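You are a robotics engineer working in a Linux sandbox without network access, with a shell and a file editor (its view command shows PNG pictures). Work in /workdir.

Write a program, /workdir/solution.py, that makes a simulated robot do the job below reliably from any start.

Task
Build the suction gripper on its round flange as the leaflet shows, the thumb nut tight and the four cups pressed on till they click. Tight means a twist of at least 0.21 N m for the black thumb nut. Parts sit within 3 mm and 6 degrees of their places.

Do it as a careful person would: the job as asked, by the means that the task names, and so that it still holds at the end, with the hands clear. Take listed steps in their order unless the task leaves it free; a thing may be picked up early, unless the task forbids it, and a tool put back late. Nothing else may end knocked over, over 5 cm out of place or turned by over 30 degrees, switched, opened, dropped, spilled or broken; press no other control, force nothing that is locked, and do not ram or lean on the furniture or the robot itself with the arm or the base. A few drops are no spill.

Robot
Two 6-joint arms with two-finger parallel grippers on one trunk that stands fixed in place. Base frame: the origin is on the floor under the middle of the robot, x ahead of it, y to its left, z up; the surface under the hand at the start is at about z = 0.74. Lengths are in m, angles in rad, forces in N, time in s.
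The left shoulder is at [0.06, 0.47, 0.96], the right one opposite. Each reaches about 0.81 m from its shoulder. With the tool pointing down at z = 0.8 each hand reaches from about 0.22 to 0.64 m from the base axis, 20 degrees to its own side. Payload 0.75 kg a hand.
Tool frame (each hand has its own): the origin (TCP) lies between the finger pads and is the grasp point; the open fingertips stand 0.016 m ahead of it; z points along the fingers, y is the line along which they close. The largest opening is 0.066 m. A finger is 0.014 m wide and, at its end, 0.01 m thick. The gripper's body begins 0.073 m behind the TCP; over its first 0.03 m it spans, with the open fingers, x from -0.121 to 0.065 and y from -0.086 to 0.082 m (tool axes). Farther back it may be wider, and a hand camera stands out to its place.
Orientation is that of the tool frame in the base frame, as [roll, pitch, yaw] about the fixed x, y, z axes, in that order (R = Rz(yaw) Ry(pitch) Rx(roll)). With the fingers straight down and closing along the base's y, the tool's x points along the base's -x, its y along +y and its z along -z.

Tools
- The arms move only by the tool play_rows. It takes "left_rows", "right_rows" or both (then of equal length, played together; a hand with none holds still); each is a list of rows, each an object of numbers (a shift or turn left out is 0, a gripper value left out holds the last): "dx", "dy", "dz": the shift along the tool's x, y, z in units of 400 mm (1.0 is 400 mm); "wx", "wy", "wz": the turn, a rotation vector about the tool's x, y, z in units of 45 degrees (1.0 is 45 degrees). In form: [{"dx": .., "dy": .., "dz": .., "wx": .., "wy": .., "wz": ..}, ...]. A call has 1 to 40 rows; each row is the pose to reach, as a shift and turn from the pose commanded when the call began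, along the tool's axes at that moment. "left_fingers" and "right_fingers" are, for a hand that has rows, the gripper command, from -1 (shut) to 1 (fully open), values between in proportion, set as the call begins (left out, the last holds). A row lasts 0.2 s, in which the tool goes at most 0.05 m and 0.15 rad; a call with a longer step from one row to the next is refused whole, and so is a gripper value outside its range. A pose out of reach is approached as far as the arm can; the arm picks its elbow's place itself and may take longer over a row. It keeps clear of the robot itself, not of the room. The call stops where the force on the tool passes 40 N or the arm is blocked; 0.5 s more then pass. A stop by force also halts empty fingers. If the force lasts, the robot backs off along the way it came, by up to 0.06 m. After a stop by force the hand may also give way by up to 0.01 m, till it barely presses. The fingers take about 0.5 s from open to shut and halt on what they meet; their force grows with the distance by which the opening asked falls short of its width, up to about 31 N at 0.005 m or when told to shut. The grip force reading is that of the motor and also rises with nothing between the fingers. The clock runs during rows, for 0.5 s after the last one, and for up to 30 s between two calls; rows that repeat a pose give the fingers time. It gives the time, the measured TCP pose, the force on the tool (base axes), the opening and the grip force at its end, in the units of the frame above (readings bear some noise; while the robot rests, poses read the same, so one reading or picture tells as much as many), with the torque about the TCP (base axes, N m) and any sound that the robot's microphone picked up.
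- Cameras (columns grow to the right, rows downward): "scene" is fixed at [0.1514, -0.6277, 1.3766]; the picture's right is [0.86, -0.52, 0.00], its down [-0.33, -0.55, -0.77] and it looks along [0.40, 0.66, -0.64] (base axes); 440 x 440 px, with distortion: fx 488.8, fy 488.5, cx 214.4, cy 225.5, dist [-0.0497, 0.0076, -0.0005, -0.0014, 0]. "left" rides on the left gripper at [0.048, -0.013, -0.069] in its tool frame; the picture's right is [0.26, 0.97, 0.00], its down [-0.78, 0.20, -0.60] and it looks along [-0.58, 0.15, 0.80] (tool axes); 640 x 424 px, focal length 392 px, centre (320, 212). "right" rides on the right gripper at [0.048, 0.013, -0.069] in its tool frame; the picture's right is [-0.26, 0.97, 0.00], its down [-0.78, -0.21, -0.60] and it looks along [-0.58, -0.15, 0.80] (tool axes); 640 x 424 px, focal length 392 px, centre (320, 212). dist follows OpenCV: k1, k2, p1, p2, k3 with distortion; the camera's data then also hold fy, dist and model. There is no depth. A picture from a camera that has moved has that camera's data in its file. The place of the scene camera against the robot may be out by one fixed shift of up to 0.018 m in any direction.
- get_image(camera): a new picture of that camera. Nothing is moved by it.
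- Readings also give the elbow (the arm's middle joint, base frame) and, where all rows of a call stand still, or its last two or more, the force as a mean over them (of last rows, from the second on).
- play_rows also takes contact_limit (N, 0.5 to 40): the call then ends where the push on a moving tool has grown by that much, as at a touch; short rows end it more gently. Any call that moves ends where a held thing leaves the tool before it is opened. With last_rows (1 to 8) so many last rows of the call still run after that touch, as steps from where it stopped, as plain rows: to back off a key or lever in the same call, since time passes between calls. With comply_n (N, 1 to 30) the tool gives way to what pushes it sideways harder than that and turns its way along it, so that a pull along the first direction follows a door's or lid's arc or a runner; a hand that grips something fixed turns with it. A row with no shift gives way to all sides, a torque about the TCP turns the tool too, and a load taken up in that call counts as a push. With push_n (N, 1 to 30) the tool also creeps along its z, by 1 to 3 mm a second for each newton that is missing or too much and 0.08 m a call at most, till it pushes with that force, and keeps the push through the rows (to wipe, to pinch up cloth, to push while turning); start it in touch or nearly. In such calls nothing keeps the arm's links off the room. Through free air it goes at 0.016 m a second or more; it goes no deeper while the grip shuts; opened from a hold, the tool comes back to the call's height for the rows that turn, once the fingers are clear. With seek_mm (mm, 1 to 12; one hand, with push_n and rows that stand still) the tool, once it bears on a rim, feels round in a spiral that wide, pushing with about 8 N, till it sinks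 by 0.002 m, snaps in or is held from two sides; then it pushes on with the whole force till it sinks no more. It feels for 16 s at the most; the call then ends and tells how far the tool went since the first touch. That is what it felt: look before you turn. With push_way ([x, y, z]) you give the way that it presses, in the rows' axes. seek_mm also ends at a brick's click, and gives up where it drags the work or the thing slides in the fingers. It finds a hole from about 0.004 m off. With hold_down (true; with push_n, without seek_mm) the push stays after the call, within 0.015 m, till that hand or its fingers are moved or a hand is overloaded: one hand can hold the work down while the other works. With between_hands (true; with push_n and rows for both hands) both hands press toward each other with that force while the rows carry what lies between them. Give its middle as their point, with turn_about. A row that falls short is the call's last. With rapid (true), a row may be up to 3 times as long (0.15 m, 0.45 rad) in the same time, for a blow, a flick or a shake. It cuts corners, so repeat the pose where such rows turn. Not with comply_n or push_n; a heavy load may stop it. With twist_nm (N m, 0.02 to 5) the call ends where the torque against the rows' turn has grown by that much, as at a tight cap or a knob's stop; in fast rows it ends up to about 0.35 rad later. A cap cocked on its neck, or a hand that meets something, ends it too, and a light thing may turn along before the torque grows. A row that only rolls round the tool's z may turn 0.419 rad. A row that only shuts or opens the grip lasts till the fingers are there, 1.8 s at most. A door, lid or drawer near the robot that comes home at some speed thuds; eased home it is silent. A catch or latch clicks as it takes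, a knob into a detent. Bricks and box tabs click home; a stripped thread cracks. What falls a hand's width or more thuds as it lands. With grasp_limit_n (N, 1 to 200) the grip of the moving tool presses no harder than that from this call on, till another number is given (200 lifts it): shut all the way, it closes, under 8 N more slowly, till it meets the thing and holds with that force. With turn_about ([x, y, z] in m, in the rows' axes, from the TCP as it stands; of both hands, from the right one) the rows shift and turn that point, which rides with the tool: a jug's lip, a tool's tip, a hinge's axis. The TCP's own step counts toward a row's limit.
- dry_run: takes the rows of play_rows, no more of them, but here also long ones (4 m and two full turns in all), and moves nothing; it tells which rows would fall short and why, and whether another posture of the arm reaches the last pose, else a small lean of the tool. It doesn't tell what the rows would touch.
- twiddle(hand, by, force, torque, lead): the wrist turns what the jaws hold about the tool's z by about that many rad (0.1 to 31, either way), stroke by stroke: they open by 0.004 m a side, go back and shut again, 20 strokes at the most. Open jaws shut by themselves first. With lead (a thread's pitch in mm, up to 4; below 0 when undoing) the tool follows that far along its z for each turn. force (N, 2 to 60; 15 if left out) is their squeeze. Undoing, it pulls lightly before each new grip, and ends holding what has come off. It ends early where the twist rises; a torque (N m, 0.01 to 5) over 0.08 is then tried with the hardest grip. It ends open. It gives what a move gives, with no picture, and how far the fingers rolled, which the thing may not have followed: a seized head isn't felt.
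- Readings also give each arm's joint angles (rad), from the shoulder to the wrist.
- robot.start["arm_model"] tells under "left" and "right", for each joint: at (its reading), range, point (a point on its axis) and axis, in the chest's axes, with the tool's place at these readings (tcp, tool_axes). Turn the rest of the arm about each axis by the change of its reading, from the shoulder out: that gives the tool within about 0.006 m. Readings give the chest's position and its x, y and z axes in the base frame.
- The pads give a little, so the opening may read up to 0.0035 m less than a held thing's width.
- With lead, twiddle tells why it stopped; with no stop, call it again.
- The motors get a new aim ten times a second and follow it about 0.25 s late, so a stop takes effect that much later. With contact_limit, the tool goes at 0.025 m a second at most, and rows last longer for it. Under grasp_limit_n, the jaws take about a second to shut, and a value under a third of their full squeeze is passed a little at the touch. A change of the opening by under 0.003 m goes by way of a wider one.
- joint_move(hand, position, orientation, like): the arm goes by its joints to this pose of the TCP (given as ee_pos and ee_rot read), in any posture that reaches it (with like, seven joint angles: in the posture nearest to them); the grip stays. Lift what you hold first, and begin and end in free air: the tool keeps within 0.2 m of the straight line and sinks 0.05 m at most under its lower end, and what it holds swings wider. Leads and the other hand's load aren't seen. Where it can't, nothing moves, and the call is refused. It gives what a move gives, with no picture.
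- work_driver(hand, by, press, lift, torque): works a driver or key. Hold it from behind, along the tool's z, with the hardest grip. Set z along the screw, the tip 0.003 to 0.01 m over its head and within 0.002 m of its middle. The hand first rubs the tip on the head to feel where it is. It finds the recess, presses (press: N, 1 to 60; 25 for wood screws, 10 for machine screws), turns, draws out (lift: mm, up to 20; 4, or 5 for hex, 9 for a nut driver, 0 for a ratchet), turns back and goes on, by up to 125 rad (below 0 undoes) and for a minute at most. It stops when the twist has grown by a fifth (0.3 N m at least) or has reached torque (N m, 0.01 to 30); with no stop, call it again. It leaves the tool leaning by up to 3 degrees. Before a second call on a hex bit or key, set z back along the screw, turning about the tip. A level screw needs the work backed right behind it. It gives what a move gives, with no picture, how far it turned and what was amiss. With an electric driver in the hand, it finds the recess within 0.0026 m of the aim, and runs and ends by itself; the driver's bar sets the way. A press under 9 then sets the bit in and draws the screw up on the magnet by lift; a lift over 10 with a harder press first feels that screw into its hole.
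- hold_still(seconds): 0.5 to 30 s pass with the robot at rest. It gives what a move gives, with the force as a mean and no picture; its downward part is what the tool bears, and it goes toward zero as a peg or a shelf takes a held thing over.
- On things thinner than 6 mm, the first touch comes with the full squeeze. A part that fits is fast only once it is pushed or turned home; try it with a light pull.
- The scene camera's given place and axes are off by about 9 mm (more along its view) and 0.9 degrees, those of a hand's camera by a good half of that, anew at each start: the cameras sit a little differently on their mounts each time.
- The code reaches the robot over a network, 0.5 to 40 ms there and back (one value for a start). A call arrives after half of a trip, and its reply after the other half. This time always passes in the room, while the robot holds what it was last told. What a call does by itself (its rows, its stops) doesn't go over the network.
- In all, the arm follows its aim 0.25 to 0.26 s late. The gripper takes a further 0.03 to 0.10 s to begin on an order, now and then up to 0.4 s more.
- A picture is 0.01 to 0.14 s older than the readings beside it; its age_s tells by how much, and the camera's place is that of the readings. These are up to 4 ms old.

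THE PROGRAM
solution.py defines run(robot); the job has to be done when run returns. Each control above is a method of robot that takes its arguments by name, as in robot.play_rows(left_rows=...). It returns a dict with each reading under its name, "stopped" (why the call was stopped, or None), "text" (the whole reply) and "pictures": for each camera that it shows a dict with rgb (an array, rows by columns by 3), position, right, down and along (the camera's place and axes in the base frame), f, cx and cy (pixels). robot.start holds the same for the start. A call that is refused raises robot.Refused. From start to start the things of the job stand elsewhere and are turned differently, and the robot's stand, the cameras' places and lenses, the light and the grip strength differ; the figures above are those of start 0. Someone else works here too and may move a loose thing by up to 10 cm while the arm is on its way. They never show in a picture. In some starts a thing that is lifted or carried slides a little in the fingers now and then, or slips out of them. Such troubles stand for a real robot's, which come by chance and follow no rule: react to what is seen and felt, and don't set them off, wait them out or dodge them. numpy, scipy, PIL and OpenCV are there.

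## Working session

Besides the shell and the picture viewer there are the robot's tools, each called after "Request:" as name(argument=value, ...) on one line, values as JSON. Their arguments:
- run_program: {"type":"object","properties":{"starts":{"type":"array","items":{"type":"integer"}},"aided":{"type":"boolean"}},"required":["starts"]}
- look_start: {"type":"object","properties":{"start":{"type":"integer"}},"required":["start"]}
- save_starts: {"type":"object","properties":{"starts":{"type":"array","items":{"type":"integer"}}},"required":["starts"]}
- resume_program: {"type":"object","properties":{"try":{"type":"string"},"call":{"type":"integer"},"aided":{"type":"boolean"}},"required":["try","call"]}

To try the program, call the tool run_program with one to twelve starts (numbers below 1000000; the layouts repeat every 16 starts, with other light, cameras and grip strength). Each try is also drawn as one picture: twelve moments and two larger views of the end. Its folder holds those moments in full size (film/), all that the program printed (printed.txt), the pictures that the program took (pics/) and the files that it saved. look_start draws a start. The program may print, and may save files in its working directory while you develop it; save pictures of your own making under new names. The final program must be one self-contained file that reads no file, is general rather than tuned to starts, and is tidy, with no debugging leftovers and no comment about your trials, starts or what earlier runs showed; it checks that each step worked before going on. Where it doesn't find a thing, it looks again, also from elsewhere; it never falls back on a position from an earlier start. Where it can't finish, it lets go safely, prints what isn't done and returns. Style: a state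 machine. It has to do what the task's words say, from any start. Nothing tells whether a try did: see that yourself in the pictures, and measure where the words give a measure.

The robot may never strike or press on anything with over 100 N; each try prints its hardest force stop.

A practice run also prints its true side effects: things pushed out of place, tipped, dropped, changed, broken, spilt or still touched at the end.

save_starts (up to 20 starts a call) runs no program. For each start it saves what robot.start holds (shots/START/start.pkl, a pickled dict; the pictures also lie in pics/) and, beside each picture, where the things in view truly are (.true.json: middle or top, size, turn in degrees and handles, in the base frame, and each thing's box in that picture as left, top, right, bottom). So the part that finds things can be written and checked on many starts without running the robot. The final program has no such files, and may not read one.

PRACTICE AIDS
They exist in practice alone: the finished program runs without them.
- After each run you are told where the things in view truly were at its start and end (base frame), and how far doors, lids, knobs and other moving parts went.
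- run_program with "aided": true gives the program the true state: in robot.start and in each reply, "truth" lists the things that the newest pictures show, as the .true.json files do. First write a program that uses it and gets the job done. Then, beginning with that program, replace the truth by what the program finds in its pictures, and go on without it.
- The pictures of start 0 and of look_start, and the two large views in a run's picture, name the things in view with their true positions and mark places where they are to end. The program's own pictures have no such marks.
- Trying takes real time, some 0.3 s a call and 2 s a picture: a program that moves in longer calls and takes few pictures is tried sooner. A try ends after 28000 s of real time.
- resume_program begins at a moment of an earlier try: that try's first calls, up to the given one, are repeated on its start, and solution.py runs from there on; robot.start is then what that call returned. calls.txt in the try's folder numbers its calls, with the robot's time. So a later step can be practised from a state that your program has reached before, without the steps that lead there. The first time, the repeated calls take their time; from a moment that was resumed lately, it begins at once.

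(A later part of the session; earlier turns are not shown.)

```bash
cd /workdir; grep -h -o '{"name": "gripper leaflet"[^}]*}' shots/*/pics/*.true.json | sort -u; cat > solution.py <<'E'
import numpy as np, os, sys, pickle
from scipy.spatial.transform import Rotation as Ro
from PIL import Image
def pose(r,h): return np.array(r[h+'_ee_pos']), Ro.from_euler('xyz',r[h+'_ee_rot']).as_matrix()
def run(robot):
    print(os.getcwd(), os.listdir('.'), sys.version, __file__)
    print([a for a in dir(robot) if not a.startswith('_')])
    r=robot.start
    cmd={h:pose(r,h) for h in('left','right')}
    def move(h,p,R,**k):
        p0,R0=cmd[h]
        d=R0.T@(np.array(p)-p0); w=Ro.from_matrix(R0.T@R).as_rotvec()
        n=int(max(1,np.ceil(np.linalg.norm(d)/0.045),np.ceil(np.linalg.norm(w)/0.14)))
        rows=[dict(zip(('dx','dy','dz','wx','wy','wz'),map(float,list(d*(i+1)/n/0.4)+list(w*(i+1)/n/(np.pi/4))))) for i in range(n)]
        r=robot.play_rows(**{h+'_rows':rows},**k)
        cmd[h]=(np.array(p),R)
        print('CMD',p); print(r['text']); print(r.keys(), r['pictures'].keys())
        return r
    D=np.diag([-1.,1,-1])
    for (p,pitch) in [((0.45,-0.05,1.05),25),((0.53,-0.07,1.03),25),((0.53,0.05,1.03),25),((0.52,0.05,0.92),25),((0.52,-0.07,0.92),25)]:
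        R=Ro.from_euler('y',-pitch,degrees=True).as_matrix()@D
        move('right',p,R)
        r=robot.get_image(camera='right')
        print(r.keys())
    move('right',(0.4,-0.1,1.0),D)
E
```

```text
{"name": "gripper leaflet", "centre": [0.692, 0.143, 0.873], "size": [0.42, 0.193, 0.265], "yaw": -99.0, "tilt": 0, "foot_top_z": [0.74, 1.005], "box": [-15, 105, 152, 340]}
{"name": "gripper leaflet", "centre": [0.692, 0.143, 0.873], "size": [0.42, 0.193, 0.265], "yaw": -99.0, "tilt": 0, "foot_top_z": [0.74, 1.005], "box": [0, 198, 327, 424]}
{"name": "gripper leaflet", "centre": [0.692, 0.143, 0.873], "size": [0.42, 0.193, 0.265], "yaw": -99.0, "tilt": 0, "foot_top_z": [0.74, 1.005], "box": [395, 219, 627, 424]}
{"name": "gripper leaflet", "centre": [0.708, -0.004, 0.873], "size": [0.42, 0.193, 0.265], "yaw": -94.0, "tilt": 0, "foot_top_z": [0.74, 1.005], "box": [-17, 52, 147, 280]}
{"name": "gripper leaflet", "centre": [0.708, -0.004, 0.873], "size": [0.42, 0.193, 0.265], "yaw": -94.0, "tilt": 0, "foot_top_z": [0.74, 1.005], "box": [1, 225, 345, 424]}
{"name": "gripper leaflet", "centre": [0.708, -0.004, 0.873], "size": [0.42, 0.193, 0.265], "yaw": -94.0, "tilt": 0, "foot_top_z": [0.74, 1.005], "box": [320, 271, 636, 424]}
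{"name": "gripper leaflet", "centre": [0.716, 0.014, 0.873], "size": [0.42, 0.193, 0.265], "yaw": -89.0, "tilt": 0, "foot_top_z": [0.74, 1.005], "box": [-17, 38, 139, 265]}
{"name": "gripper leaflet", "centre": [0.716, 0.014, 0.873], "size": [0.42, 0.193, 0.265], "yaw": -89.0, "tilt": 0, "foot_top_z": [0.74, 1.005], "box": [0, 182, 255, 424]}
{"name": "gripper leaflet", "centre": [0.716, 0.014, 0.873], "size": [0.42, 0.193, 0.265], "yaw": -89.0, "tilt": 0, "foot_top_z": [0.74, 1.005], "box": [305, 218, 640, 424]}
{"name": "gripper leaflet", "centre": [0.78, -0.106, 0.873], "size": [0.42, 0.193, 0.265], "yaw": -91.0, "tilt": 0, "foot_top_z": [0.74, 1.005], "box": [0, 253, 258, 424]}
{"name": "gripper leaflet", "centre": [0.78, -0.106, 0.873], "size": [0.42, 0.193, 0.265], "yaw": -91.0, "tilt": 0, "foot_top_z": [0.74, 1.005], "box": [294, 61, 443, 296]}
{"name": "gripper leaflet", "centre": [0.78, -0.106, 0.873], "size": [0.42, 0.193, 0.265], "yaw": -91.0, "tilt": 0, "foot_top_z": [0.74, 1.005], "box": [341, 240, 640, 424]}
```

Request:
run_program(starts=[0])

```text
start 0: the program ran to its end; ended at 7 s after 11 calls; force stops 0; side effects: none; picture: runs/002_start0/film.png
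truly, at the start (base frame, m): gripper flange middle [0.464, 0.042, 0.777], turned -102.0 degrees; dowel pin middle [0.417, -0.292, 0.755], turned -21.0 degrees; dowel pin middle [0.367, 0.148, 0.755], turned -88.0 degrees; red gasket middle [0.277, -0.048, 0.742], turned 83.0 degrees; blue cup frame middle [0.497, 0.248, 0.758], turned 140.0 degrees; thick washer middle [0.314, -0.261, 0.742], turned 4.0 degrees; black thumb nut middle [0.361, 0.089, 0.747], turned 141.0 degrees; orange suction cup middle [0.292, -0.131, 0.754], turned 72.0 degrees; orange suction cup middle [0.632, -0.185, 0.754], turned 180.0 degrees; orange suction cup middle [0.314, -0.192, 0.754], turned -63.0 degrees; orange suction cup middle [0.364, -0.026, 0.754], turned -50.0 degrees; wooden rest block middle [0.325, 0.2, 0.747], turned -90.0 degrees; wooden parts board middle [0.435, -0.175, 0.749], turned -90.0 degrees; red mushroom head middle [0.345, 0.56, 0.754], turned -90.0 degrees; white fuse middle [0.47, 0.573, 0.765], turned -90.0 degrees
truly, at the end (base frame, m): gripper flange middle [0.464, 0.042, 0.777], turned -102.0 degrees; dowel pin middle [0.417, -0.292, 0.755], turned -21.0 degrees; dowel pin middle [0.367, 0.148, 0.755], turned -88.0 degrees; red gasket middle [0.277, -0.048, 0.742], turned 83.0 degrees; blue cup frame middle [0.497, 0.248, 0.758], turned 140.0 degrees; thick washer middle [0.314, -0.261, 0.742], turned 4.0 degrees; black thumb nut middle [0.361, 0.089, 0.747], turned 141.0 degrees; orange suction cup middle [0.292, -0.131, 0.754], turned 72.0 degrees; orange suction cup middle [0.632, -0.185, 0.754], turned 180.0 degrees; orange suction cup middle [0.314, -0.192, 0.754], turned -63.0 degrees; orange suction cup middle [0.364, -0.026, 0.754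], turned -50.0 degrees; wooden parts board middle [0.435, -0.175, 0.749], turned -90.0 degrees; wooden rest block middle [0.325, 0.2, 0.747], turned -90.0 degrees; red mushroom head middle [0.345, 0.56, 0.754], turned -90.0 degrees; white fuse middle [0.47, 0.573, 0.765], turned -90.0 degrees

t: 5.6
left_ee_pos: [0.3448, 0.2375, 1.031]
left_ee_rot: [3.135, -0.005, 3.14]
left_ft_force: [1.0, -0.3, 0.8]
left_wrist_torque: [-0.04, 0.05, 0.0]
left_gripper_width: 0.0663
left_grip_force: 0.1
left_joint angles: [0.686, 0.037, 0.0, 1.623, 0.0, 1.491, 0.682]
left_elbow: [0.1168, 0.4254, 1.2545]
right_ee_pos: [0.5103, -0.1833, 0.9068]
right_ee_rot: [-3.128, 0.415, -3.135]
right_ft_force: [4.7, 3.8, 0.1]
right_wrist_torque: [-0.04, 0.05, 0.0]
right_gripper_width: 0.0662
right_grip_force: 0.1
right_joint angles: [0.663, 0.475, 0.0, 1.471, -0.333, 0.895, 0.829]
right_elbow: [0.2098, -0.3551, 1.2011]
right joints allow a turn about the tool's z of: [2.094, -3.84]
chest position: [-0.0, 0.0001, 0.96]
chest axes: [[1.0, 0.0, 0.0], [0.0, 1.0, 0.0], [0.0, 0.0, 1.0]]
dict_keys(['stopped', 'text', 't', 'left_ee_pos', 'left_ee_rot', 'left_ft_force', 'left_wrist_torque', 'left_gripper_width', 'left_grip_force', 'left_joint angles', 'left_elbow', 'right_ee_pos', 'right_ee_rot', 'right_ft_force', 'right_wrist_torque', 'right_gripper_width', 'right_grip_force', 'right_joint angles', 'right_elbow', "right joints allow a turn about the tool's z of", 'chest position', 'chest axes', 'pictures']) dict_keys([])
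dict_keys(['stopped', 'text', 'taken', 'pictures'])
CMD (0.4, -0.1, 1.0)
t: 7.0
left_ee_pos: [0.3448, 0.2376, 1.031]
left_ee_rot: [3.135, -0.005, 3.14]
left_ft_force: [0.4, -0.7, -0.1]
left_wrist_torque: [-0.01, 0.01, 0.02]
left_gripper_width: 0.0663
left_grip_force: 0.0
left_joint angles: [0.686, 0.037, 0.0, 1.623, 0.0, 1.491, 0.682]
left_elbow: [0.1168, 0.4254, 1.2545]
right_ee_pos: [0.3915, -0.2131, 0.9912]
right_ee_rot: [-3.133, -0.01, -3.137]
right_ft_force: [1.6, 2.6, -0.6]
right_wrist_torque: [0.01, -0.08, -0.02]
right_gripper_width: 0.0662
right_grip_force: 0.0
right_joint angles: [0.66, 0.229, 0.0, 1.503, 0.0, 1.424, 0.654]
right_elbow: [0.1602, -0.3924, 1.2382]
right joints allow a turn about the tool's z of: [2.269, -3.665]
chest position: [-0.0, 0.0001, 0.96]
chest axes: [[1.0, 0.0, 0.0], [0.0, 1.0, 0.0], [0.0, 0.0, 1.0]]
dict_keys(['stopped', 'text', 't', 'left_ee_pos', 'left_ee_rot', 'left_ft_force', 'left_wrist_torque', 'left_gripper_width', 'left_grip_force', 'left_joint angles', 'left_elbow', 'right_ee_pos', 'right_ee_rot', 'right_ft_force', 'right_wrist_torque', 'right_gripper_width', 'right_grip_force', 'right_joint angles', 'right_elbow', "right joints allow a turn about the tool's z of", 'chest position', 'chest axes', 'pictures']) dict_keys([])
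```

```bash
cd /workdir; ls -R runs/002_start0; head -c 1500 runs/002_start0/printed.txt; cat runs/002_start0/calls.txt; grep -E "CMD|right_ee_pos" runs/002_start0/printed.txt | grep -v dict
```

```text
runs/002_start0:
calls.txt
film
film.png
pics
printed.txt
solution.py

runs/002_start0/film:
00_0s.png
01_0s.png
02_0s.png
03_6s.png
04_6s.png
05_6s.png
06_6s.png
07_6s.png
08_6s.png
09_7s.png
10_7s.png
11_7s.png

runs/002_start0/pics:
000_left.json
000_left.png
000_right.json
000_right.png
000_scene.json
000_scene.png
002_right.json
002_right.png
004_right.json
004_right.png
006_right.json
006_right.png
008_right.json
008_right.png
011_right.json
011_right.png
/workdir/runs/002_start0 ['.link', 'solution.py', 'printed.txt', 'pics'] 3.13.15 (main, Aug  5 2026, 12:25:43) [GCC 15.3.0] solution.py
['Refused', 'start']
CMD (0.45, -0.05, 1.05)
t: 1.4
left_ee_pos: [0.3449, 0.2375, 1.0312]
left_ee_rot: [3.136, -0.005, 3.14]
left_ft_force: [-0.7, 1.0, -0.9]
left_wrist_torque: [-0.02, 0.01, 0.01]
left_gripper_width: 0.0663
left_grip_force: 0.1
left_joint angles: [0.686, 0.037, 0.0, 1.621, 0.0, 1.491, 0.682]
left_elbow: [0.1168, 0.4254, 1.2545]
right_ee_pos: [0.4454, -0.0511, 1.0536]
right_ee_rot: [3.133, 0.428, 3.133]
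right_ft_force: [-4.1, -5.4, -2.4]
right_wrist_torque: [-0.02, 0.05, -0.03]
right_gripper_width: 0.0662
right_grip_force: 0.0
right_joint angles: [0.944, 0.625, 0.0, 0.721, -0.339, 1.534, 0.918]
right_elbow: [0.1921, -0.2881, 1.1706]
right joints allow a turn about the tool's z of: [2.094, -3.84]
chest position: [-0.0, 0.0001, 0.96]
chest axes: [[1.0, 0.0, 0.0], [0.0, 1.0, 0.0], [0.0, 0.0, 1.0]]
dict_keys(['stopped', 'text', 't', 'left_ee_pos', 'left_ee_rot', 'left_ft_force', 'left_wrist_torque', 'left_gripper_width', 'left_grip_force', 'left_joint angles', 'left_elbow', 'right_ee_pos', 'right_ee_rot', 'right_ft_force', 'right_wrist_torque', 'right_gripper_width', 'right_grip_force', 'right_joint angles', 'right_elbow', "right joints allow a turn about the tool's z of", 'chest position', 'chest axes', 'pictures']) dict_keys([])
dict_keys(['stopped', 'text', 'taken', 'pictures'])
CMD (0.53, -0.07, 1.03)
t: 2.4
left_ee_pos: [0.341 1.4 s play_rows
2 1.4 s get_image
3 2.4 s play_rows
4 2.4 s get_image
5 3.1 s play_rows
6 3.1 s get_image
7 4.5 s play_rows
8 4.5 s get_image
9 5.6 s play_rows
10 5.7 s get_image
11 7.0 s play_rows
CMD (0.45, -0.05, 1.05)
right_ee_pos: [0.4454, -0.0511, 1.0536]
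CMD (0.53, -0.07, 1.03)
right_ee_pos: [0.5186, -0.0689, 1.0315]
CMD (0.53, 0.05, 1.03)
right_ee_pos: [0.522, -0.0657, 1.0205]
CMD (0.52, 0.05, 0.92)
right_ee_pos: [0.511, -0.0664, 0.9278]
CMD (0.52, -0.07, 0.92)
right_ee_pos: [0.5103, -0.1833, 0.9068]
CMD (0.4, -0.1, 1.0)
right_ee_pos: [0.3915, -0.2131, 0.9912]
```

View /workdir/runs/002_start0/film.png

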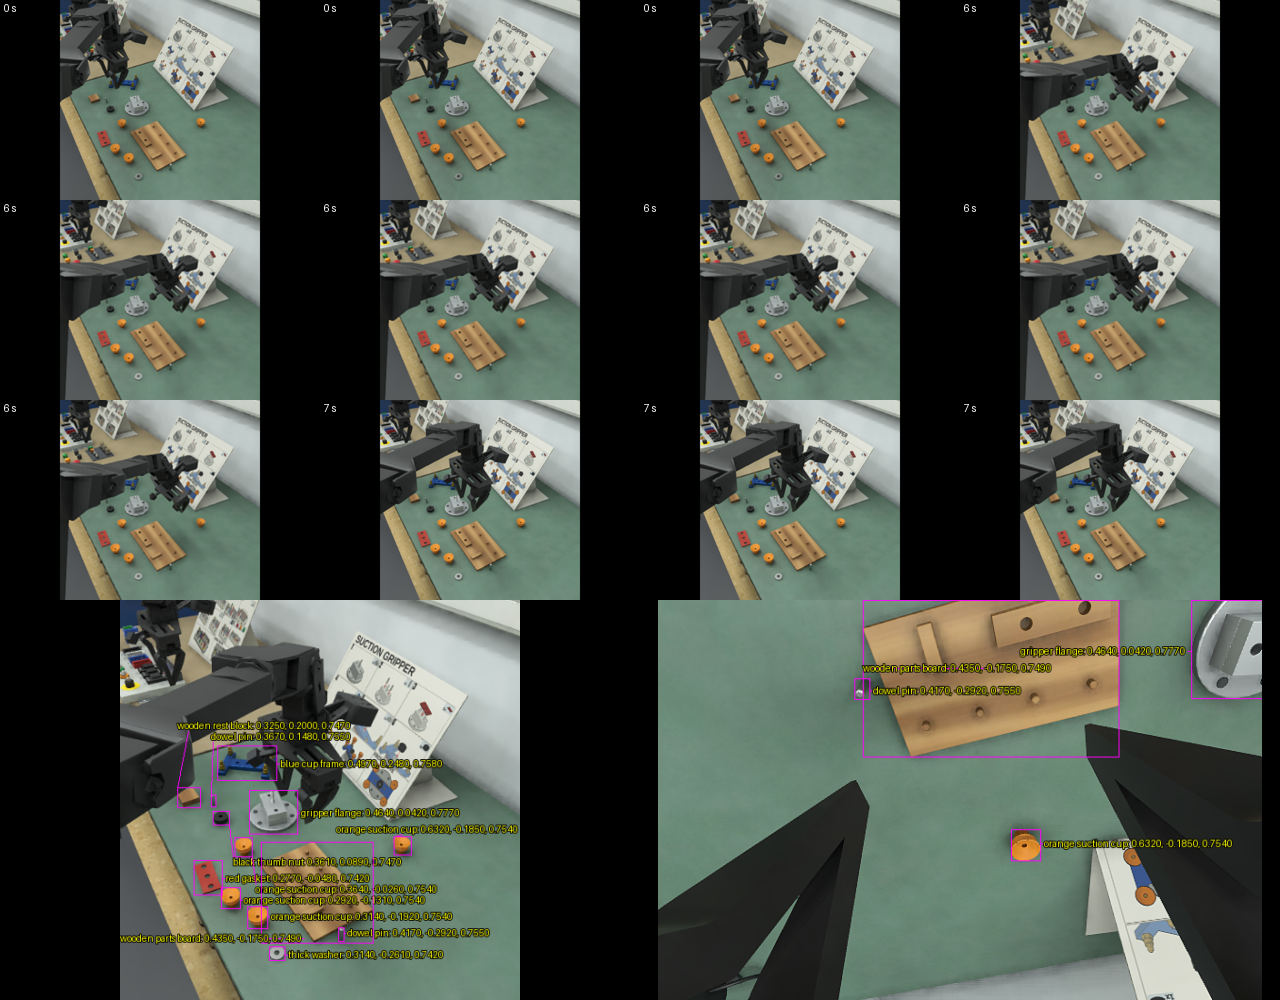

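```bash
cd /workdir; grep -vE "^(left_|right_|chest|dict_keys|right joints)" runs/002_start0/printed.txt; python3 -c "
from PIL import Image
ims=[Image.open(f'runs/002_start0/pics/{i:03d}_right.png').rotate(180) for i in (2,4,6,8)]
W=Image.new('RGB',(1280,848))
for i,im in enumerate(ims): W.paste(im,(640*(i%2),424*(i//2)))
W.save('pics/a.png')"
```

```text
/workdir/runs/002_start0 ['.link', 'solution.py', 'printed.txt', 'pics'] 3.13.15 (main, Aug  5 2026, 12:25:43) [GCC 15.3.0] solution.py
['Refused', 'start']
CMD (0.45, -0.05, 1.05)
t: 1.4
CMD (0.53, -0.07, 1.03)
t: 2.4
right hand out of reach, approached as far as the arm can: row 2 (row 2: the arm is stretched; short by 0.01 m and 0.0 rad)
CMD (0.53, 0.05, 1.03)
t: 3.1
right hand out of reach, approached as far as the arm can: row 1 (row 1: the arm is stretched; short by 0.039 m and 0.0 rad)
CMD (0.52, 0.05, 0.92)
t: 4.5
CMD (0.52, -0.07, 0.92)
t: 5.6
CMD (0.4, -0.1, 1.0)
t: 7.0
```

View /workdir/pics/a.png

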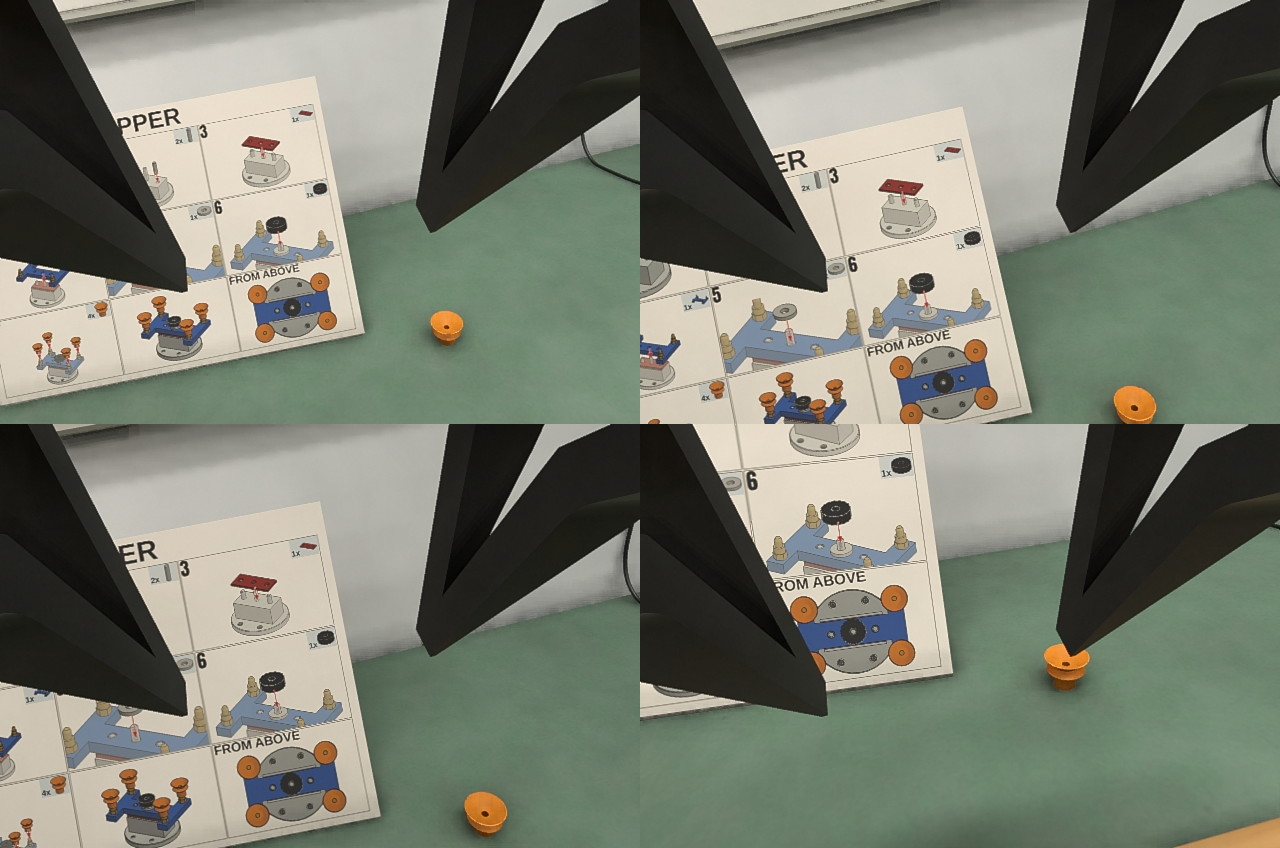

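```bash
cd /workdir; mkdir -p dev; cat > dev/kin0.py <<'E'
import pickle,numpy as np
from scipy.spatial.transform import Rotation as Ro
np.set_printoptions(precision=4,suppress=True,linewidth=150)
def fk(m,q):
    T=np.eye(4); out=[]
    for p,a,q0,qi in zip(m['point'],m['axis'],m['at'],q):
        a=np.array(a);p=np.array(p)
        out.append((T[:3,:3]@p+T[:3,3],T[:3,:3]@a))
        if not a.any(): continue
        R=Ro.from_rotvec(a/np.linalg.norm(a)*(qi-q0)).as_matrix()
        A=np.eye(4);A[:3,:3]=R;A[:3,3]=p-R@p
        T=T@A
    E=np.eye(4);E[:3,:3]=np.array(m['tool_axes']).T;E[:3,3]=m['tcp']
    return T@E,out
for i in (0,1,7):
  s=pickle.load(open(f'shots/{i}/start.pkl','rb'))
  for h in('left','right'):
    T,o=fk(s['arm_model'][h],[0]*7)
    print(i,h,T[:3].ravel())
    if i==0:
        for p,a in o: print('    ',p,a)
    P=s['pictures'][h]; R=Ro.from_euler('xyz',s[h+'_ee_rot']).as_matrix()
    print('   cam',R.T@(P['position']-s[h+'_ee_pos']),R.T@P['right'],R.T@P['down'],R.T@P['along'],P['f'],P['cx'],P['cy'],P['rgb'].shape, [k for k in P if k in('dist','fy')])
for i in range(16):
  s=pickle.load(open(f'shots/{i}/start.pkl','rb'))
  print(i,[(s['pictures'][h]['f'],s['pictures'][h]['cx'],s['pictures'][h]['cy'],s['pictures'][h].get('dist')) for h in('left','right')],s['pictures']['scene']['position'],s['pictures']['scene']['f'])
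E
python3 dev/kin0.py
```

```text
0 left [ 1.      0.0008 -0.0009  0.1195 -0.0008  1.      0.      0.47    0.0009 -0.      1.      0.7997]
     [ 0.06   0.47  -0.048] [ 0.  0. -1.]
     [0.06 0.47 0.  ] [-0.  1.  0.]
     [0.06 0.47 0.  ] [0. 0. 0.]
     [0.1196 0.47   0.3   ] [-0.  1. -0.]
     [0.1196 0.47   0.4999] [ 0. -0. -1.]
     [0.1196 0.47   0.6   ] [ 0.  1. -0.]
     [0.1197 0.47   0.7047] [ 0.0001 -0.     -1.    ]
   cam [ 0.0477 -0.013  -0.0699] [0.2557 0.9668 0.0005] [-0.7742  0.2051 -0.5988] [-0.5791  0.1527  0.8009] 392.3 320.0 212.0 (424, 640, 3) []
0 right [ 1.     -0.0008 -0.0007  0.1196  0.0008  1.     -0.     -0.47    0.0007  0.      1.      0.7997]
     [ 0.06   -0.47   -0.0481] [0. 0. 1.]
     [ 0.06 -0.47 -0.  ] [0. 1. 0.]
     [ 0.06 -0.47  0.  ] [0. 0. 0.]
     [ 0.1196 -0.47    0.3   ] [0. 1. 0.]
     [ 0.1196 -0.4699  0.5   ] [ 0. -0.  1.]
     [ 0.1196 -0.4699  0.6   ] [0. 1. 0.]
     [ 0.1197 -0.47    0.7047] [ 0.0001 -0.      1.    ]
   cam [ 0.0479  0.0129 -0.0689] [-0.2556  0.9668  0.0002] [-0.775  -0.2048 -0.5979] [-0.578  -0.1529  0.8015] 392.3 320.0 212.0 (424, 640, 3) []
1 left [ 1.      0.0006 -0.0009  0.1194 -0.0006  1.      0.0001  0.47    0.0009 -0.0001  1.      0.7999]
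   cam [ 0.0482 -0.0125 -0.0698] [0.2566 0.9665 0.0013] [-0.7751  0.2066 -0.5971] [-0.5775  0.1522  0.8021] 392.3 320.0 212.0 (424, 640, 3) []
1 right [ 1.     -0.0008 -0.0009  0.1195  0.0008  1.      0.     -0.47    0.0009 -0.      1.      0.7998]
   cam [ 0.0479  0.013  -0.0686] [-0.2562  0.9666  0.0012] [-0.7753 -0.2047 -0.5976] [-0.5775 -0.1539  0.8018] 392.3 320.0 212.0 (424, 640, 3) []
7 left [ 1.      0.0008 -0.0007  0.1197 -0.0009  1.      0.0001  0.47    0.0006 -0.      1.      0.7997]
   cam [ 0.0479 -0.0133 -0.0694] [ 0.2567  0.9665 -0.0008] [-0.7763  0.2056 -0.5959] [-0.5758  0.1535  0.8031] 392.3 320.0 212.0 (424, 640, 3) []
7 right [ 1.     -0.0009 -0.0008  0.1195  0.0009  1.      0.     -0.47    0.0008 -0.      1.      0.7997]
   cam [ 0.0475  0.0127 -0.0687] [-0.2566  0.9665  0.0001] [-0.7762 -0.2061 -0.596 ] [-0.576  -0.1529  0.803 ] 392.3 320.0 212.0 (424, 640, 3) []
0 [(392.3, 320.0, 212.0, None), (392.3, 320.0, 212.0, None)] [ 0.1514 -0.6277  1.3766] 488.8
1 [(392.3, 320.0, 212.0, None), (392.3, 320.0, 212.0, None)] [0.3094 0.702  1.4191] 394.0
2 [(392.3, 320.0, 212.0, None), (392.3, 320.0, 212.0, None)] [0.181  0.6278 1.4566] 430.2
3 [(392.3, 320.0, 212.0, None), (392.3, 320.0, 212.0, None)] [0.3793 0.622  1.4254] 427.9
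4 [(392.3, 320.0, 212.0, None), (392.3, 320.0, 212.0, None)] [0.1646 0.9125 1.5891] 568.1
5 [(392.3, 320.0, 212.0, None), (392.3, 320.0, 212.0, None)] [ 0.0606 -0.7662  1.4075] 399.3
6 [(392.3, 320.0, 212.0, None), (392.3, 320.0, 212.0, None)] [0.1807 0.686  1.4156] 506.3
7 [(392.3, 320.0, 212.0, None), (392.3, 320.0, 212.0, None)] [ 0.4004 -0.5769  1.4127] 418.6
8 [(392.3, 320.0, 212.0, None), (392.3, 320.0, 212.0, None)] [ 0.1788 -0.5512  1.4678] 369.5
9 [(392.3, 320.0, 212.0, None), (392.3, 320.0, 212.0, None)] [ 0.2664 -0.814   1.4225] 482.7
10 [(392.3, 320.0, 212.0, None), (392.3, 320.0, 212.0, None)] [-0.3162 -0.7946  2.0911] 568.1
11 [(392.3, 320.0, 212.0, None), (392.3, 320.0, 212.0, None)] [0.0142 0.3851 1.5537] 450.7
12 [(392.3, 320.0, 212.0, None), (392.3, 320.0, 212.0, None)] [0.2985 0.7718 1.3164] 453.4
13 [(392.3, 320.0, 212.0, None), (392.3, 320.0, 212.0, None)] [ 0.4495 -0.777   1.4082] 345.7
14 [(392.3, 320.0, 212.0, None), (392.3, 320.0, 212.0, None)] [0.2272 0.9779 1.6419] 568.1
15 [(392.3, 320.0, 212.0, None), (392.3, 320.0, 212.0, None)] [ 0.1926 -0.4816  1.5447] 504.9
```

```bash
cd /workdir; cat > dev/xlib.py <<'E'
import numpy as np, pickle
from scipy.spatial.transform import Rotation as Ro
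np.set_printoptions(precision=4,suppress=True,linewidth=160)
def rx(a): return Ro.from_rotvec([a,0,0]).as_matrix()
def ry(a): return Ro.from_rotvec([0,a,0]).as_matrix()
def rz(a): return Ro.from_rotvec([0,0,a]).as_matrix()
def mk(R,p):
    T=np.eye(4);T[:3,:3]=R;T[:3,3]=p;return T
DOWN=np.diag([-1.,1,-1])
SH={'left':np.array([.06,.47,.96]),'right':np.array([.06,-.47,.96])}
SG={'left':np.array([-1,1,1,-1,1,-1.]),'right':np.ones(6)}
def canon(h,q): return np.array(q)[[0,1,3,4,5,6]]*SG[h]
def fk(h,a):
    R=rz(a[0])@ry(a[1]); p=SH[h]+R@[.0596,0,.3]
    R=R@ry(a[2]); p=p+R@[0,0,.3]
    R=R@rz(a[3])@ry(a[4])@rz(a[5])
    return mk(R,p+R@[0,0,.1998])
L1=np.hypot(.0596,.3); A1=np.arctan2(.0596,.3)
def ik(h,T,near=None):
    w=T[:3,3]-.1998*T[:3,2]-SH[h]
    a0=np.arctan2(w[1],w[0]); r=np.hypot(w[0],w[1]); d=np.hypot(r,w[2])
    c=(d*d-L1*L1-.09)/(2*L1*.3)
    if abs(c)>1: return None
    e=np.arccos(c)
    a1=np.arctan2(r,w[2])-np.arctan2(.3*np.sin(e),L1+.3*np.cos(e))-A1
    a2=e+A1
    M=(rz(a0)@ry(a1+a2)).T@T[:3,:3]
    a4=np.arccos(np.clip(M[2,2],-1,1)); a3=np.arctan2(M[1,2],M[0,2]); a5=np.arctan2(M[2,1],-M[2,0])
    return np.array([a0,a1,a2,a3,a4,a5])
def pose(r,h): return mk(Ro.from_euler('xyz',r[h+'_ee_rot']).as_matrix(),r[h+'_ee_pos'])
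def row(D):
    return dict(zip(('dx','dy','dz','wx','wy','wz'),map(float,list(D[:3,3]/0.4)+list(Ro.from_matrix(D[:3,:3]).as_rotvec()/(np.pi/4)))))
class X:
    def __init__(s,robot):
        s.r=robot; s.last=robot.start; s.cmd={h:pose(s.last,h) for h in SH}; s.log=[('start',robot.start,dict(s.cmd))]
    def extra(s,r):
        return [l for l in r['text'].split('\n') if not l.startswith(('t:','left_','right_','chest','left joints','right joints'))]
    def note(s,tag,r):
        s.last=r; s.log.append((tag,r,dict(s.cmd)))
        e=s.extra(r)
        if e or r['stopped']: print('   !',tag,r['stopped'],e)
        return r
    def move(s,h,T,step=.045,turn=.14,hold=0,fingers=None,**k):
        D=np.linalg.inv(s.cmd[h])@T; w=Ro.from_matrix(D[:3,:3]).as_rotvec(); d=D[:3,3]
        n=int(max(1,np.ceil(np.linalg.norm(d)/step),np.ceil(np.linalg.norm(w)/turn)))
        rows=[row(mk(Ro.from_rotvec(w*(i+1)/n).as_matrix(),d*(i+1)/n)) for i in range(n)]
        rows+=[rows[-1]]*hold
        if fingers is not None: k[h+'_fingers']=fingers
        r=s.r.play_rows(**{h+'_rows':rows},**k)
        s.cmd[h]=T.copy()
        if r['stopped'] or 'reach' in r['text']: s.cmd[h]=pose(r,h)
        return s.note('move '+h,r)
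    def pic(s,cam):
        r=s.r.get_image(camera=cam); s.log.append(('pic '+cam,r,s.last)); return r['pictures'][cam]
    def save(s,name='log.pkl'): pickle.dump(s.log,open(name,'wb'))
    def truth(s,name):
        for tag,r,_ in s.log[::-1]:
            if 'truth' in r:
                t=r['truth']; t=t['things'] if isinstance(t,dict) else t
                o=[x for x in t if name in x['name']]
                if o: return o
def radial(h,p,tilt=0,yaw=0):
    """tool down, camera on the shoulder's side, leaning outward by tilt, rolled by yaw"""
    a=np.arctan2(p[1]-SH[h][1],p[0]-SH[h][0])
    return rz(a)@ry(-tilt)@rz(yaw)@DOWN
E
cat > solution.py <<'E'
import sys; sys.path.insert(0,'/workdir/dev')
from xlib import *
def run(robot):
    x=X(robot)
    print(type(robot.start['truth']), str(robot.start['truth'])[:300])
    x.move('right',mk(radial('right',(.3,-.3)),(.3,-.33,.98)))
    def views(h,p,z,yaws,tilt=0):
        for yw in yaws:
            R=radial(h,p,tilt,np.radians(yw))
            T=mk(R,np.array([p[0],p[1],z])+R@[-0.0,0,0])
            x.move(h,T,hold=1); x.pic(h)
            print(T[:3,3],pose(x.last,h)[:3,3],ik(h,T)-canon(h,x.last[h+'_joint angles']))
    f=x.truth('flange')[0]['centre']
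    views('left',f,.93,[0])
    views('left',f,.87,[0,45,90,-45,-90])
    views('left',f,.845,[0,60])
    f=x.truth('frame')[0]['centre']
    views('left',f,.90,[0])
    views('left',f,.84,[0,45,90,-45,-90])
    f=x.truth('gasket')[0]['centre']
    views('left',f,.84,[0])
    views('left',f,.78,[0,60])
    f=[.332,.138]
    views('left',f,.86,[0])
    views('left',f,.80,[0])
    x.move('left',mk(radial('left',(.3,.3)),(.3,.33,.98)))
    f=x.truth('nut')[0]['centre']
    views('right',f,.86,[0])
    views('right',f,.79,[0,60])
    f=[0.372, -0.347]
    views('right',f,.86,[0])
    views('right',f,.80,[0,60])
    views('right',[.435,-.175],.86,[0,-60])
    x.move('right',mk(radial('right',(.3,-.3)),(.3,-.33,.98)))
    x.save()
E
```

```text
(no output)
```

Request:
run_program(starts=[2], aided=true)

```text
start 2: the program ran to its end; ended at 64 s after 57 calls; force stops 0; side effects: none; picture: runs/003_start2/film.png
truly, at the start (base frame, m): gripper flange middle [0.368, 0.046, 0.777], turned 32.0 degrees; dowel pin middle [0.247, 0.043, 0.755], turned -23.0 degrees; dowel pin middle [0.332, 0.138, 0.755], turned 18.0 degrees; red gasket middle [0.306, 0.281, 0.742], turned 72.0 degrees; blue cup frame middle [0.473, 0.257, 0.758], turned 18.0 degrees; thick washer middle [0.518, 0.087, 0.742], turned -165.0 degrees; black thumb nut middle [0.293, -0.271, 0.747], turned -96.0 degrees; orange suction cup middle [0.372, -0.347, 0.754], turned -77.0 degrees; orange suction cup middle [0.449, -0.332, 0.754], turned 84.0 degrees; orange suction cup middle [0.553, -0.181, 0.754], turned 131.0 degrees; orange suction cup middle [0.54, 0.03, 0.754], turned -111.0 degrees; wooden parts board middle [0.435, -0.175, 0.749], turned -90.0 degrees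; wooden rest block middle [0.325, 0.2, 0.747], turned -90.0 degrees; gripper leaflet middle [0.708, -0.004, 0.873], turned -94.0 degrees
truly, at the end (base frame, m): gripper flange middle [0.368, 0.046, 0.777], turned 32.0 degrees; dowel pin middle [0.332, 0.138, 0.755], turned 18.0 degrees; red gasket middle [0.306, 0.281, 0.742], turned 72.0 degrees; blue cup frame middle [0.473, 0.257, 0.758], turned 18.0 degrees; thick washer middle [0.518, 0.087, 0.742], turned -165.0 degrees; black thumb nut middle [0.293, -0.271, 0.747], turned -96.0 degrees; orange suction cup middle [0.372, -0.347, 0.754], turned -77.0 degrees; orange suction cup middle [0.449, -0.332, 0.754], turned 84.0 degrees; orange suction cup middle [0.553, -0.181, 0.754], turned 131.0 degrees; orange suction cup middle [0.54, 0.03, 0.754], turned -111.0 degrees; wooden rest block middle [0.325, 0.2, 0.747], turned -90.0 degrees; wooden parts board middle [0.435, -0.175, 0.749], turned -90.0 degrees; new element middle [0.395, -0.59, 0.767], turned -90.0 degrees
 -0.0032  0.003  -0.0136  0.003 ]
[0.368 0.046 0.87 ] [0.3678 0.0428 0.8799] [ 0.0014  0.0073  0.0221  0.003  -0.0208  0.003 ]
[0.368 0.046 0.87 ] [0.3683 0.0447 0.8732] [-0.0016  0.0043  0.0041  0.007  -0.0028 -0.0124]
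[0.368 0.046 0.87 ] [0.3688 0.045  0.8728] [-0.0016  0.0023  0.0041  0.003  -0.0008 -0.0068]
[0.368 0.046 0.87 ] [0.3682 0.0453 0.8721] [-0.0016  0.0023  0.0021  0.003  -0.0008  0.0034]
[0.368 0.046 0.87 ] [0.3682 0.0453 0.872 ] [-0.0016  0.0023  0.0021  0.003  -0.0008 -0.0002]
[0.368 0.046 0.845] [0.3697 0.0433 0.8535] [-0.0016  0.0118  0.0078  0.003  -0.0019 -0.009 ]
[0.368 0.046 0.845] [0.3693 0.0447 0.8497] [-0.0016  0.0048  0.0058  0.002  -0.0039 -0.0052]
[0.473 0.257 0.9  ] [0.471  0.2552 0.8855] [-0.0002 -0.0343  0.003   0.01    0.0028  0.002 ]
[0.473 0.257 0.84 ] [0.4747 0.2533 0.8473] [-0.0002  0.0084  0.0131  0.012  -0.012   0.002 ]
[0.473 0.257 0.84 ] [0.4728 0.2538 0.843 ] [-0.0002  0.0064  0.0011  0.016   0.002  -0.0124]
[0.473 0.257 0.84 ] [0.4725 0.255  0.8419] [-0.0012  0.0044 -0.0029  0.016   0.005  -0.0118]
[0.473 0.257 0.84 ] [0.4716 0.2552 0.8415] [-0.0002  0.0044 -0.0029  0.012  -0.002  -0.0016]
[0.473 0.257 0.84 ] [0.472  0.255  0.8414] [-0.0002  0.0044 -0.0029  0.012   0.002  -0.0072]
[0.306 0.281 0.84 ] [0.3063 0.2801 0.8367] [-0.0041 -0.0204  0.0127  0.012  -0.0098 -0.014 ]
[0.306 0.281 0.78 ] [0.3091 0.2762 0.7867] [ 0.0009  0.016   0.0093  0.012  -0.0068 -0.005 ]
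[0.306 0.281 0.78 ] [0.3084 0.2767 0.7847] [ 0.0029  0.012   0.0053  0.01    0.0002 -0.0032]
[0.332 0.138 0.86 ] [0.3314 0.1386 0.8656] [-0.0014  0.0169 -0.007   0.005  -0.0013  0.002 ]
[0.332 0.138 0.8  ] [0.335  0.1336 0.8078] [-0.0014  0.0115  0.0127  0.005  -0.0066  0.    ]
[ 0.293 -0.271  0.86 ] [ 0.2966 -0.2706  0.866 ] [ 0.0089  0.0162  0.0052 -0.007  -0.0038  0.014 ]
[ 0.293 -0.271  0.79 ] [ 0.2972 -0.2671  0.7952] [ 0.0019  0.0103  0.0098 -0.007  -0.0025  0.009 ]
[ 0.293 -0.271  0.79 ] [ 0.2959 -0.2679  0.7938] [ 0.0019  0.0083  0.0068 -0.007  -0.0005 -0.0022]
[ 0.372 -0.347  0.86 ] [ 0.3658 -0.3464  0.8515] [-0.0035 -0.017  -0.0126 -0.012   0.0062  0.014 ]
[ 0.372 -0.347  0.8  ] [ 0.3749 -0.343   0.8071] [-0.0015  0.0174  0.0063 -0.016  -0.0071  0.012 ]
[ 0.372 -0.347  0.8  ] [ 0.3746 -0.3439  0.8046] [ 0.0005  0.0104  0.0053 -0.012  -0.0011  0.0108]
[ 0.435 -0.175  0.86 ] [ 0.4337 -0.1759  0.8644] [ 0.0016  0.0157 -0.0121 -0.002   0.003   0.003 ]
[ 0.435 -0.175  0.86 ] [ 0.4344 -0.175   0.8645] [ 0.0016  0.0107 -0.0031 -0.005  -0.      0.0102]
```

```bash
cd /workdir; head -c 700 runs/003_start2/printed.txt; cat > dev/sheet.py <<'E'
import sys,glob
from PIL import Image, ImageDraw
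def sheet(files,out,cols=3,scale=1.0):
    ims=[Image.open(f).convert('RGB') for f in files]
    w=int(max(i.width for i in ims)*scale);h=int(max(i.height for i in ims)*scale)
    W=Image.new('RGB',(w*cols,h*((len(ims)+cols-1)//cols)))
    for i,(im,f) in enumerate(zip(ims,files)):
        if scale!=1: im=im.resize((int(im.width*scale),int(im.height*scale)),Image.LANCZOS)
        ImageDraw.Draw(im).text((3,3),f.split('/')[-1][:-4],fill=(255,255,0))
        W.paste(im,(w*(i%cols),h*(i//cols)))
    W.save(out)
if __name__=='__main__':
    d=sys.argv[1]; fs=sorted(glob.glob(d+'/pics/*.png'),key=lambda f:(int(f.split('/')[-1].split('_')[0]),f))
    sel=eval('fs['+sys.argv[2]+']') if ':' in sys.argv[2] else [f for n in sys.argv[2].split(',') for f in fs if int(f.split('/')[-1].split('_')[0])==int(n)]
    sheet(sel,'/workdir/pics/a.png',int(sys.argv[3]) if len(sys.argv)>3 else 3,float(sys.argv[4]) if len(sys.argv)>4 else 1)
E
python3 dev/sheet.py runs/003_start2 3:12
```

```text
<class 'list'> [{'name': 'gripper flange', 'centre': [0.368, 0.046, 0.777], 'size': [0.104, 0.104, 0.074], 'yaw': 32.0, 'tilt': 0, 'foot_top_z': [0.74, 0.814]}, {'name': 'dowel pin', 'centre': [0.247, 0.043, 0.755], 'size': [0.008, 0.008, 0.03], 'yaw': -23.0, 'tilt': 0, 'foot_top_z': [0.74, 0.77]}, {'name': 'dowel
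[0.368 0.046 0.93 ] [0.3647 0.0475 0.9336] [ 0.0014  0.0084 -0.0032  0.003  -0.0136  0.003 ]
[0.368 0.046 0.87 ] [0.3678 0.0428 0.8799] [ 0.0014  0.0073  0.0221  0.003  -0.0208  0.003 ]
[0.368 0.046 0.87 ] [0.3683 0.0447 0.8732] [-0.0016  0.0043  0.0041  0.007  -0.0028 -0.0124]
[0.368 0.046 0.87 ] [0.3688 0.045  0.8728] [-0.0016  0.0023  0.0041  0.003  -0.0008 -0.0068]
[0.368 0.046
```

View /workdir/pics/a.png

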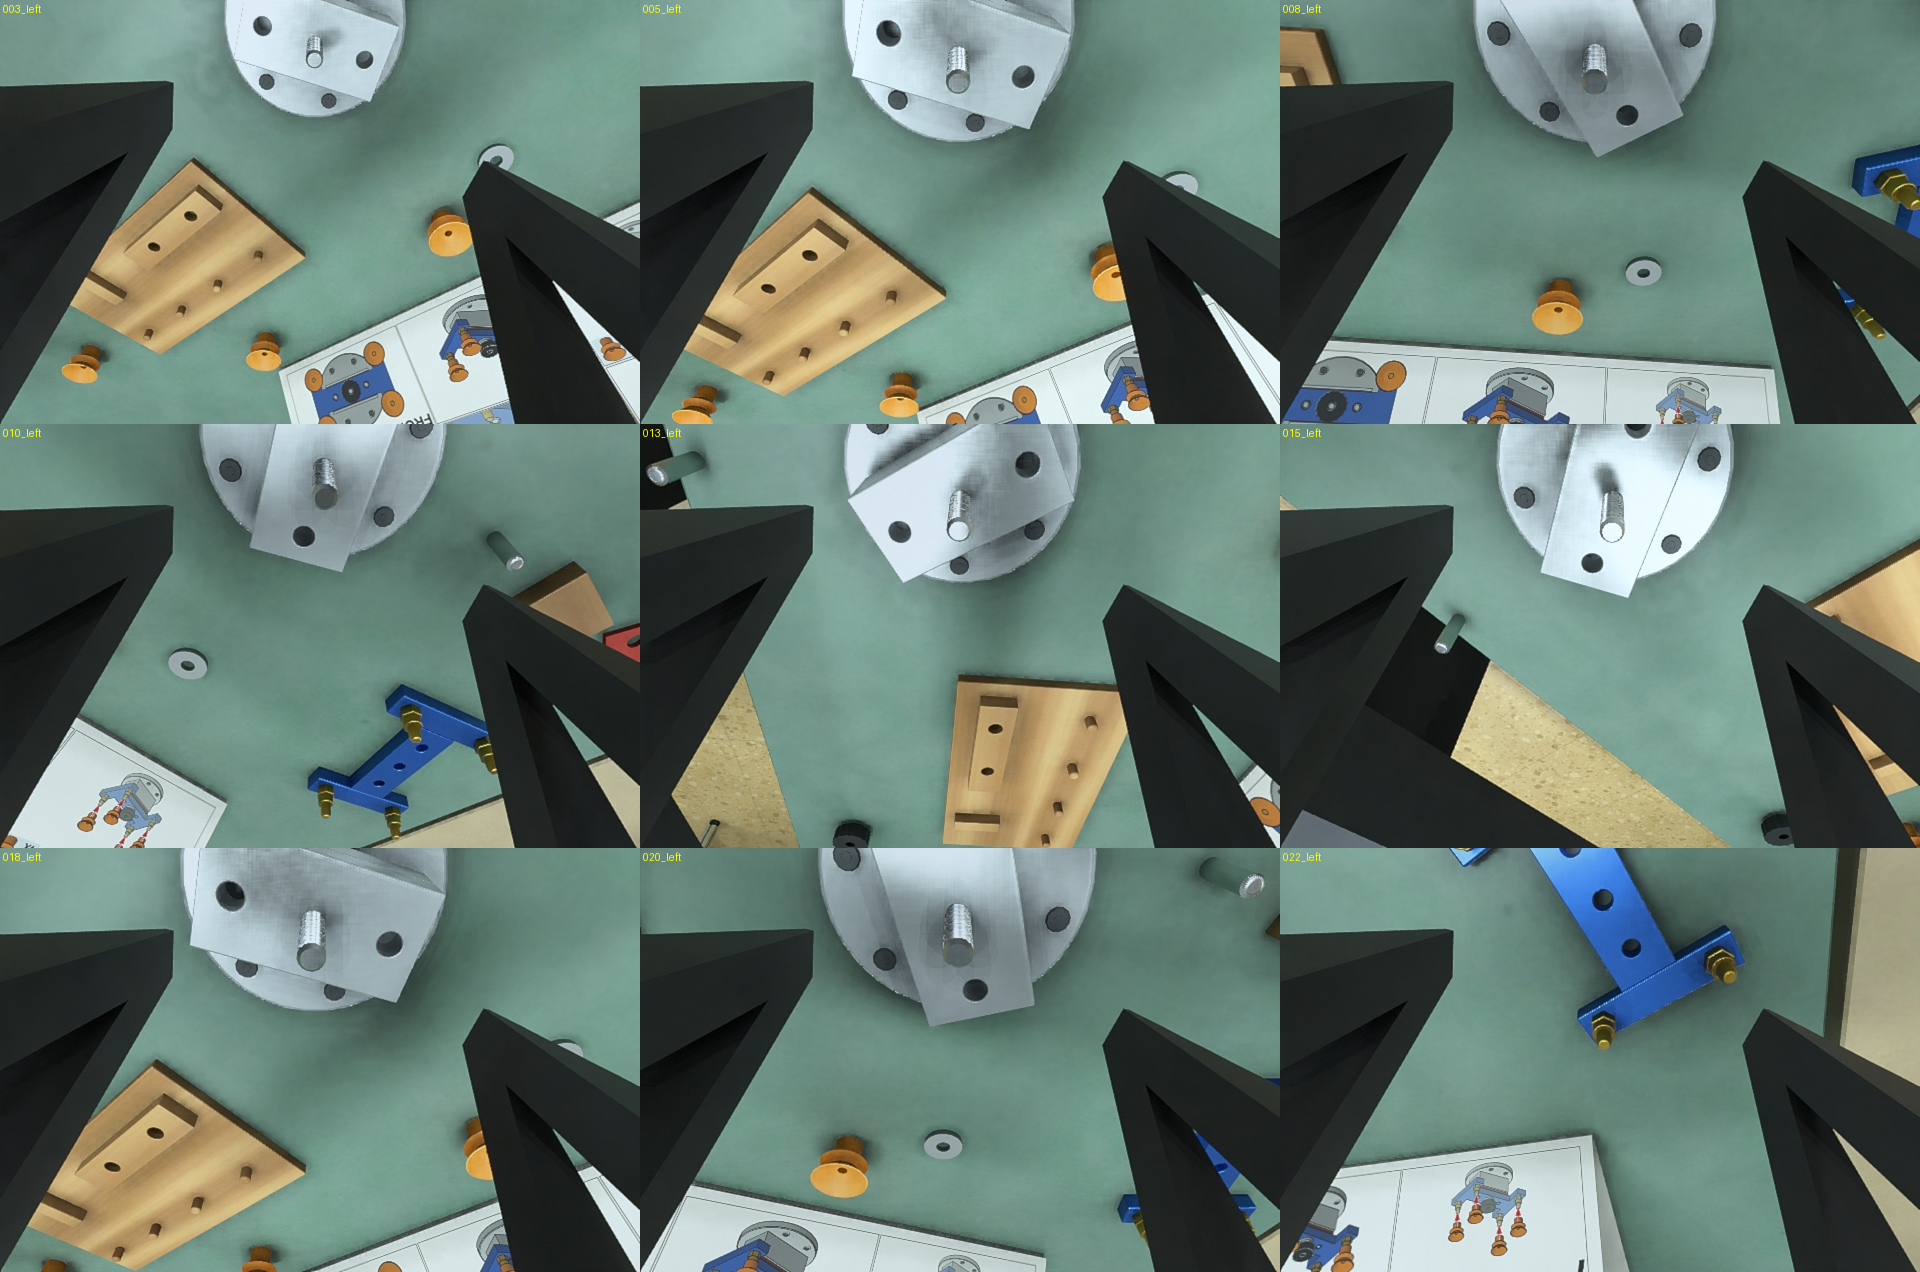

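```bash
cd /workdir; python3 dev/sheet.py runs/003_start2 12:30 4 0.75
```

```text
(no output)
```

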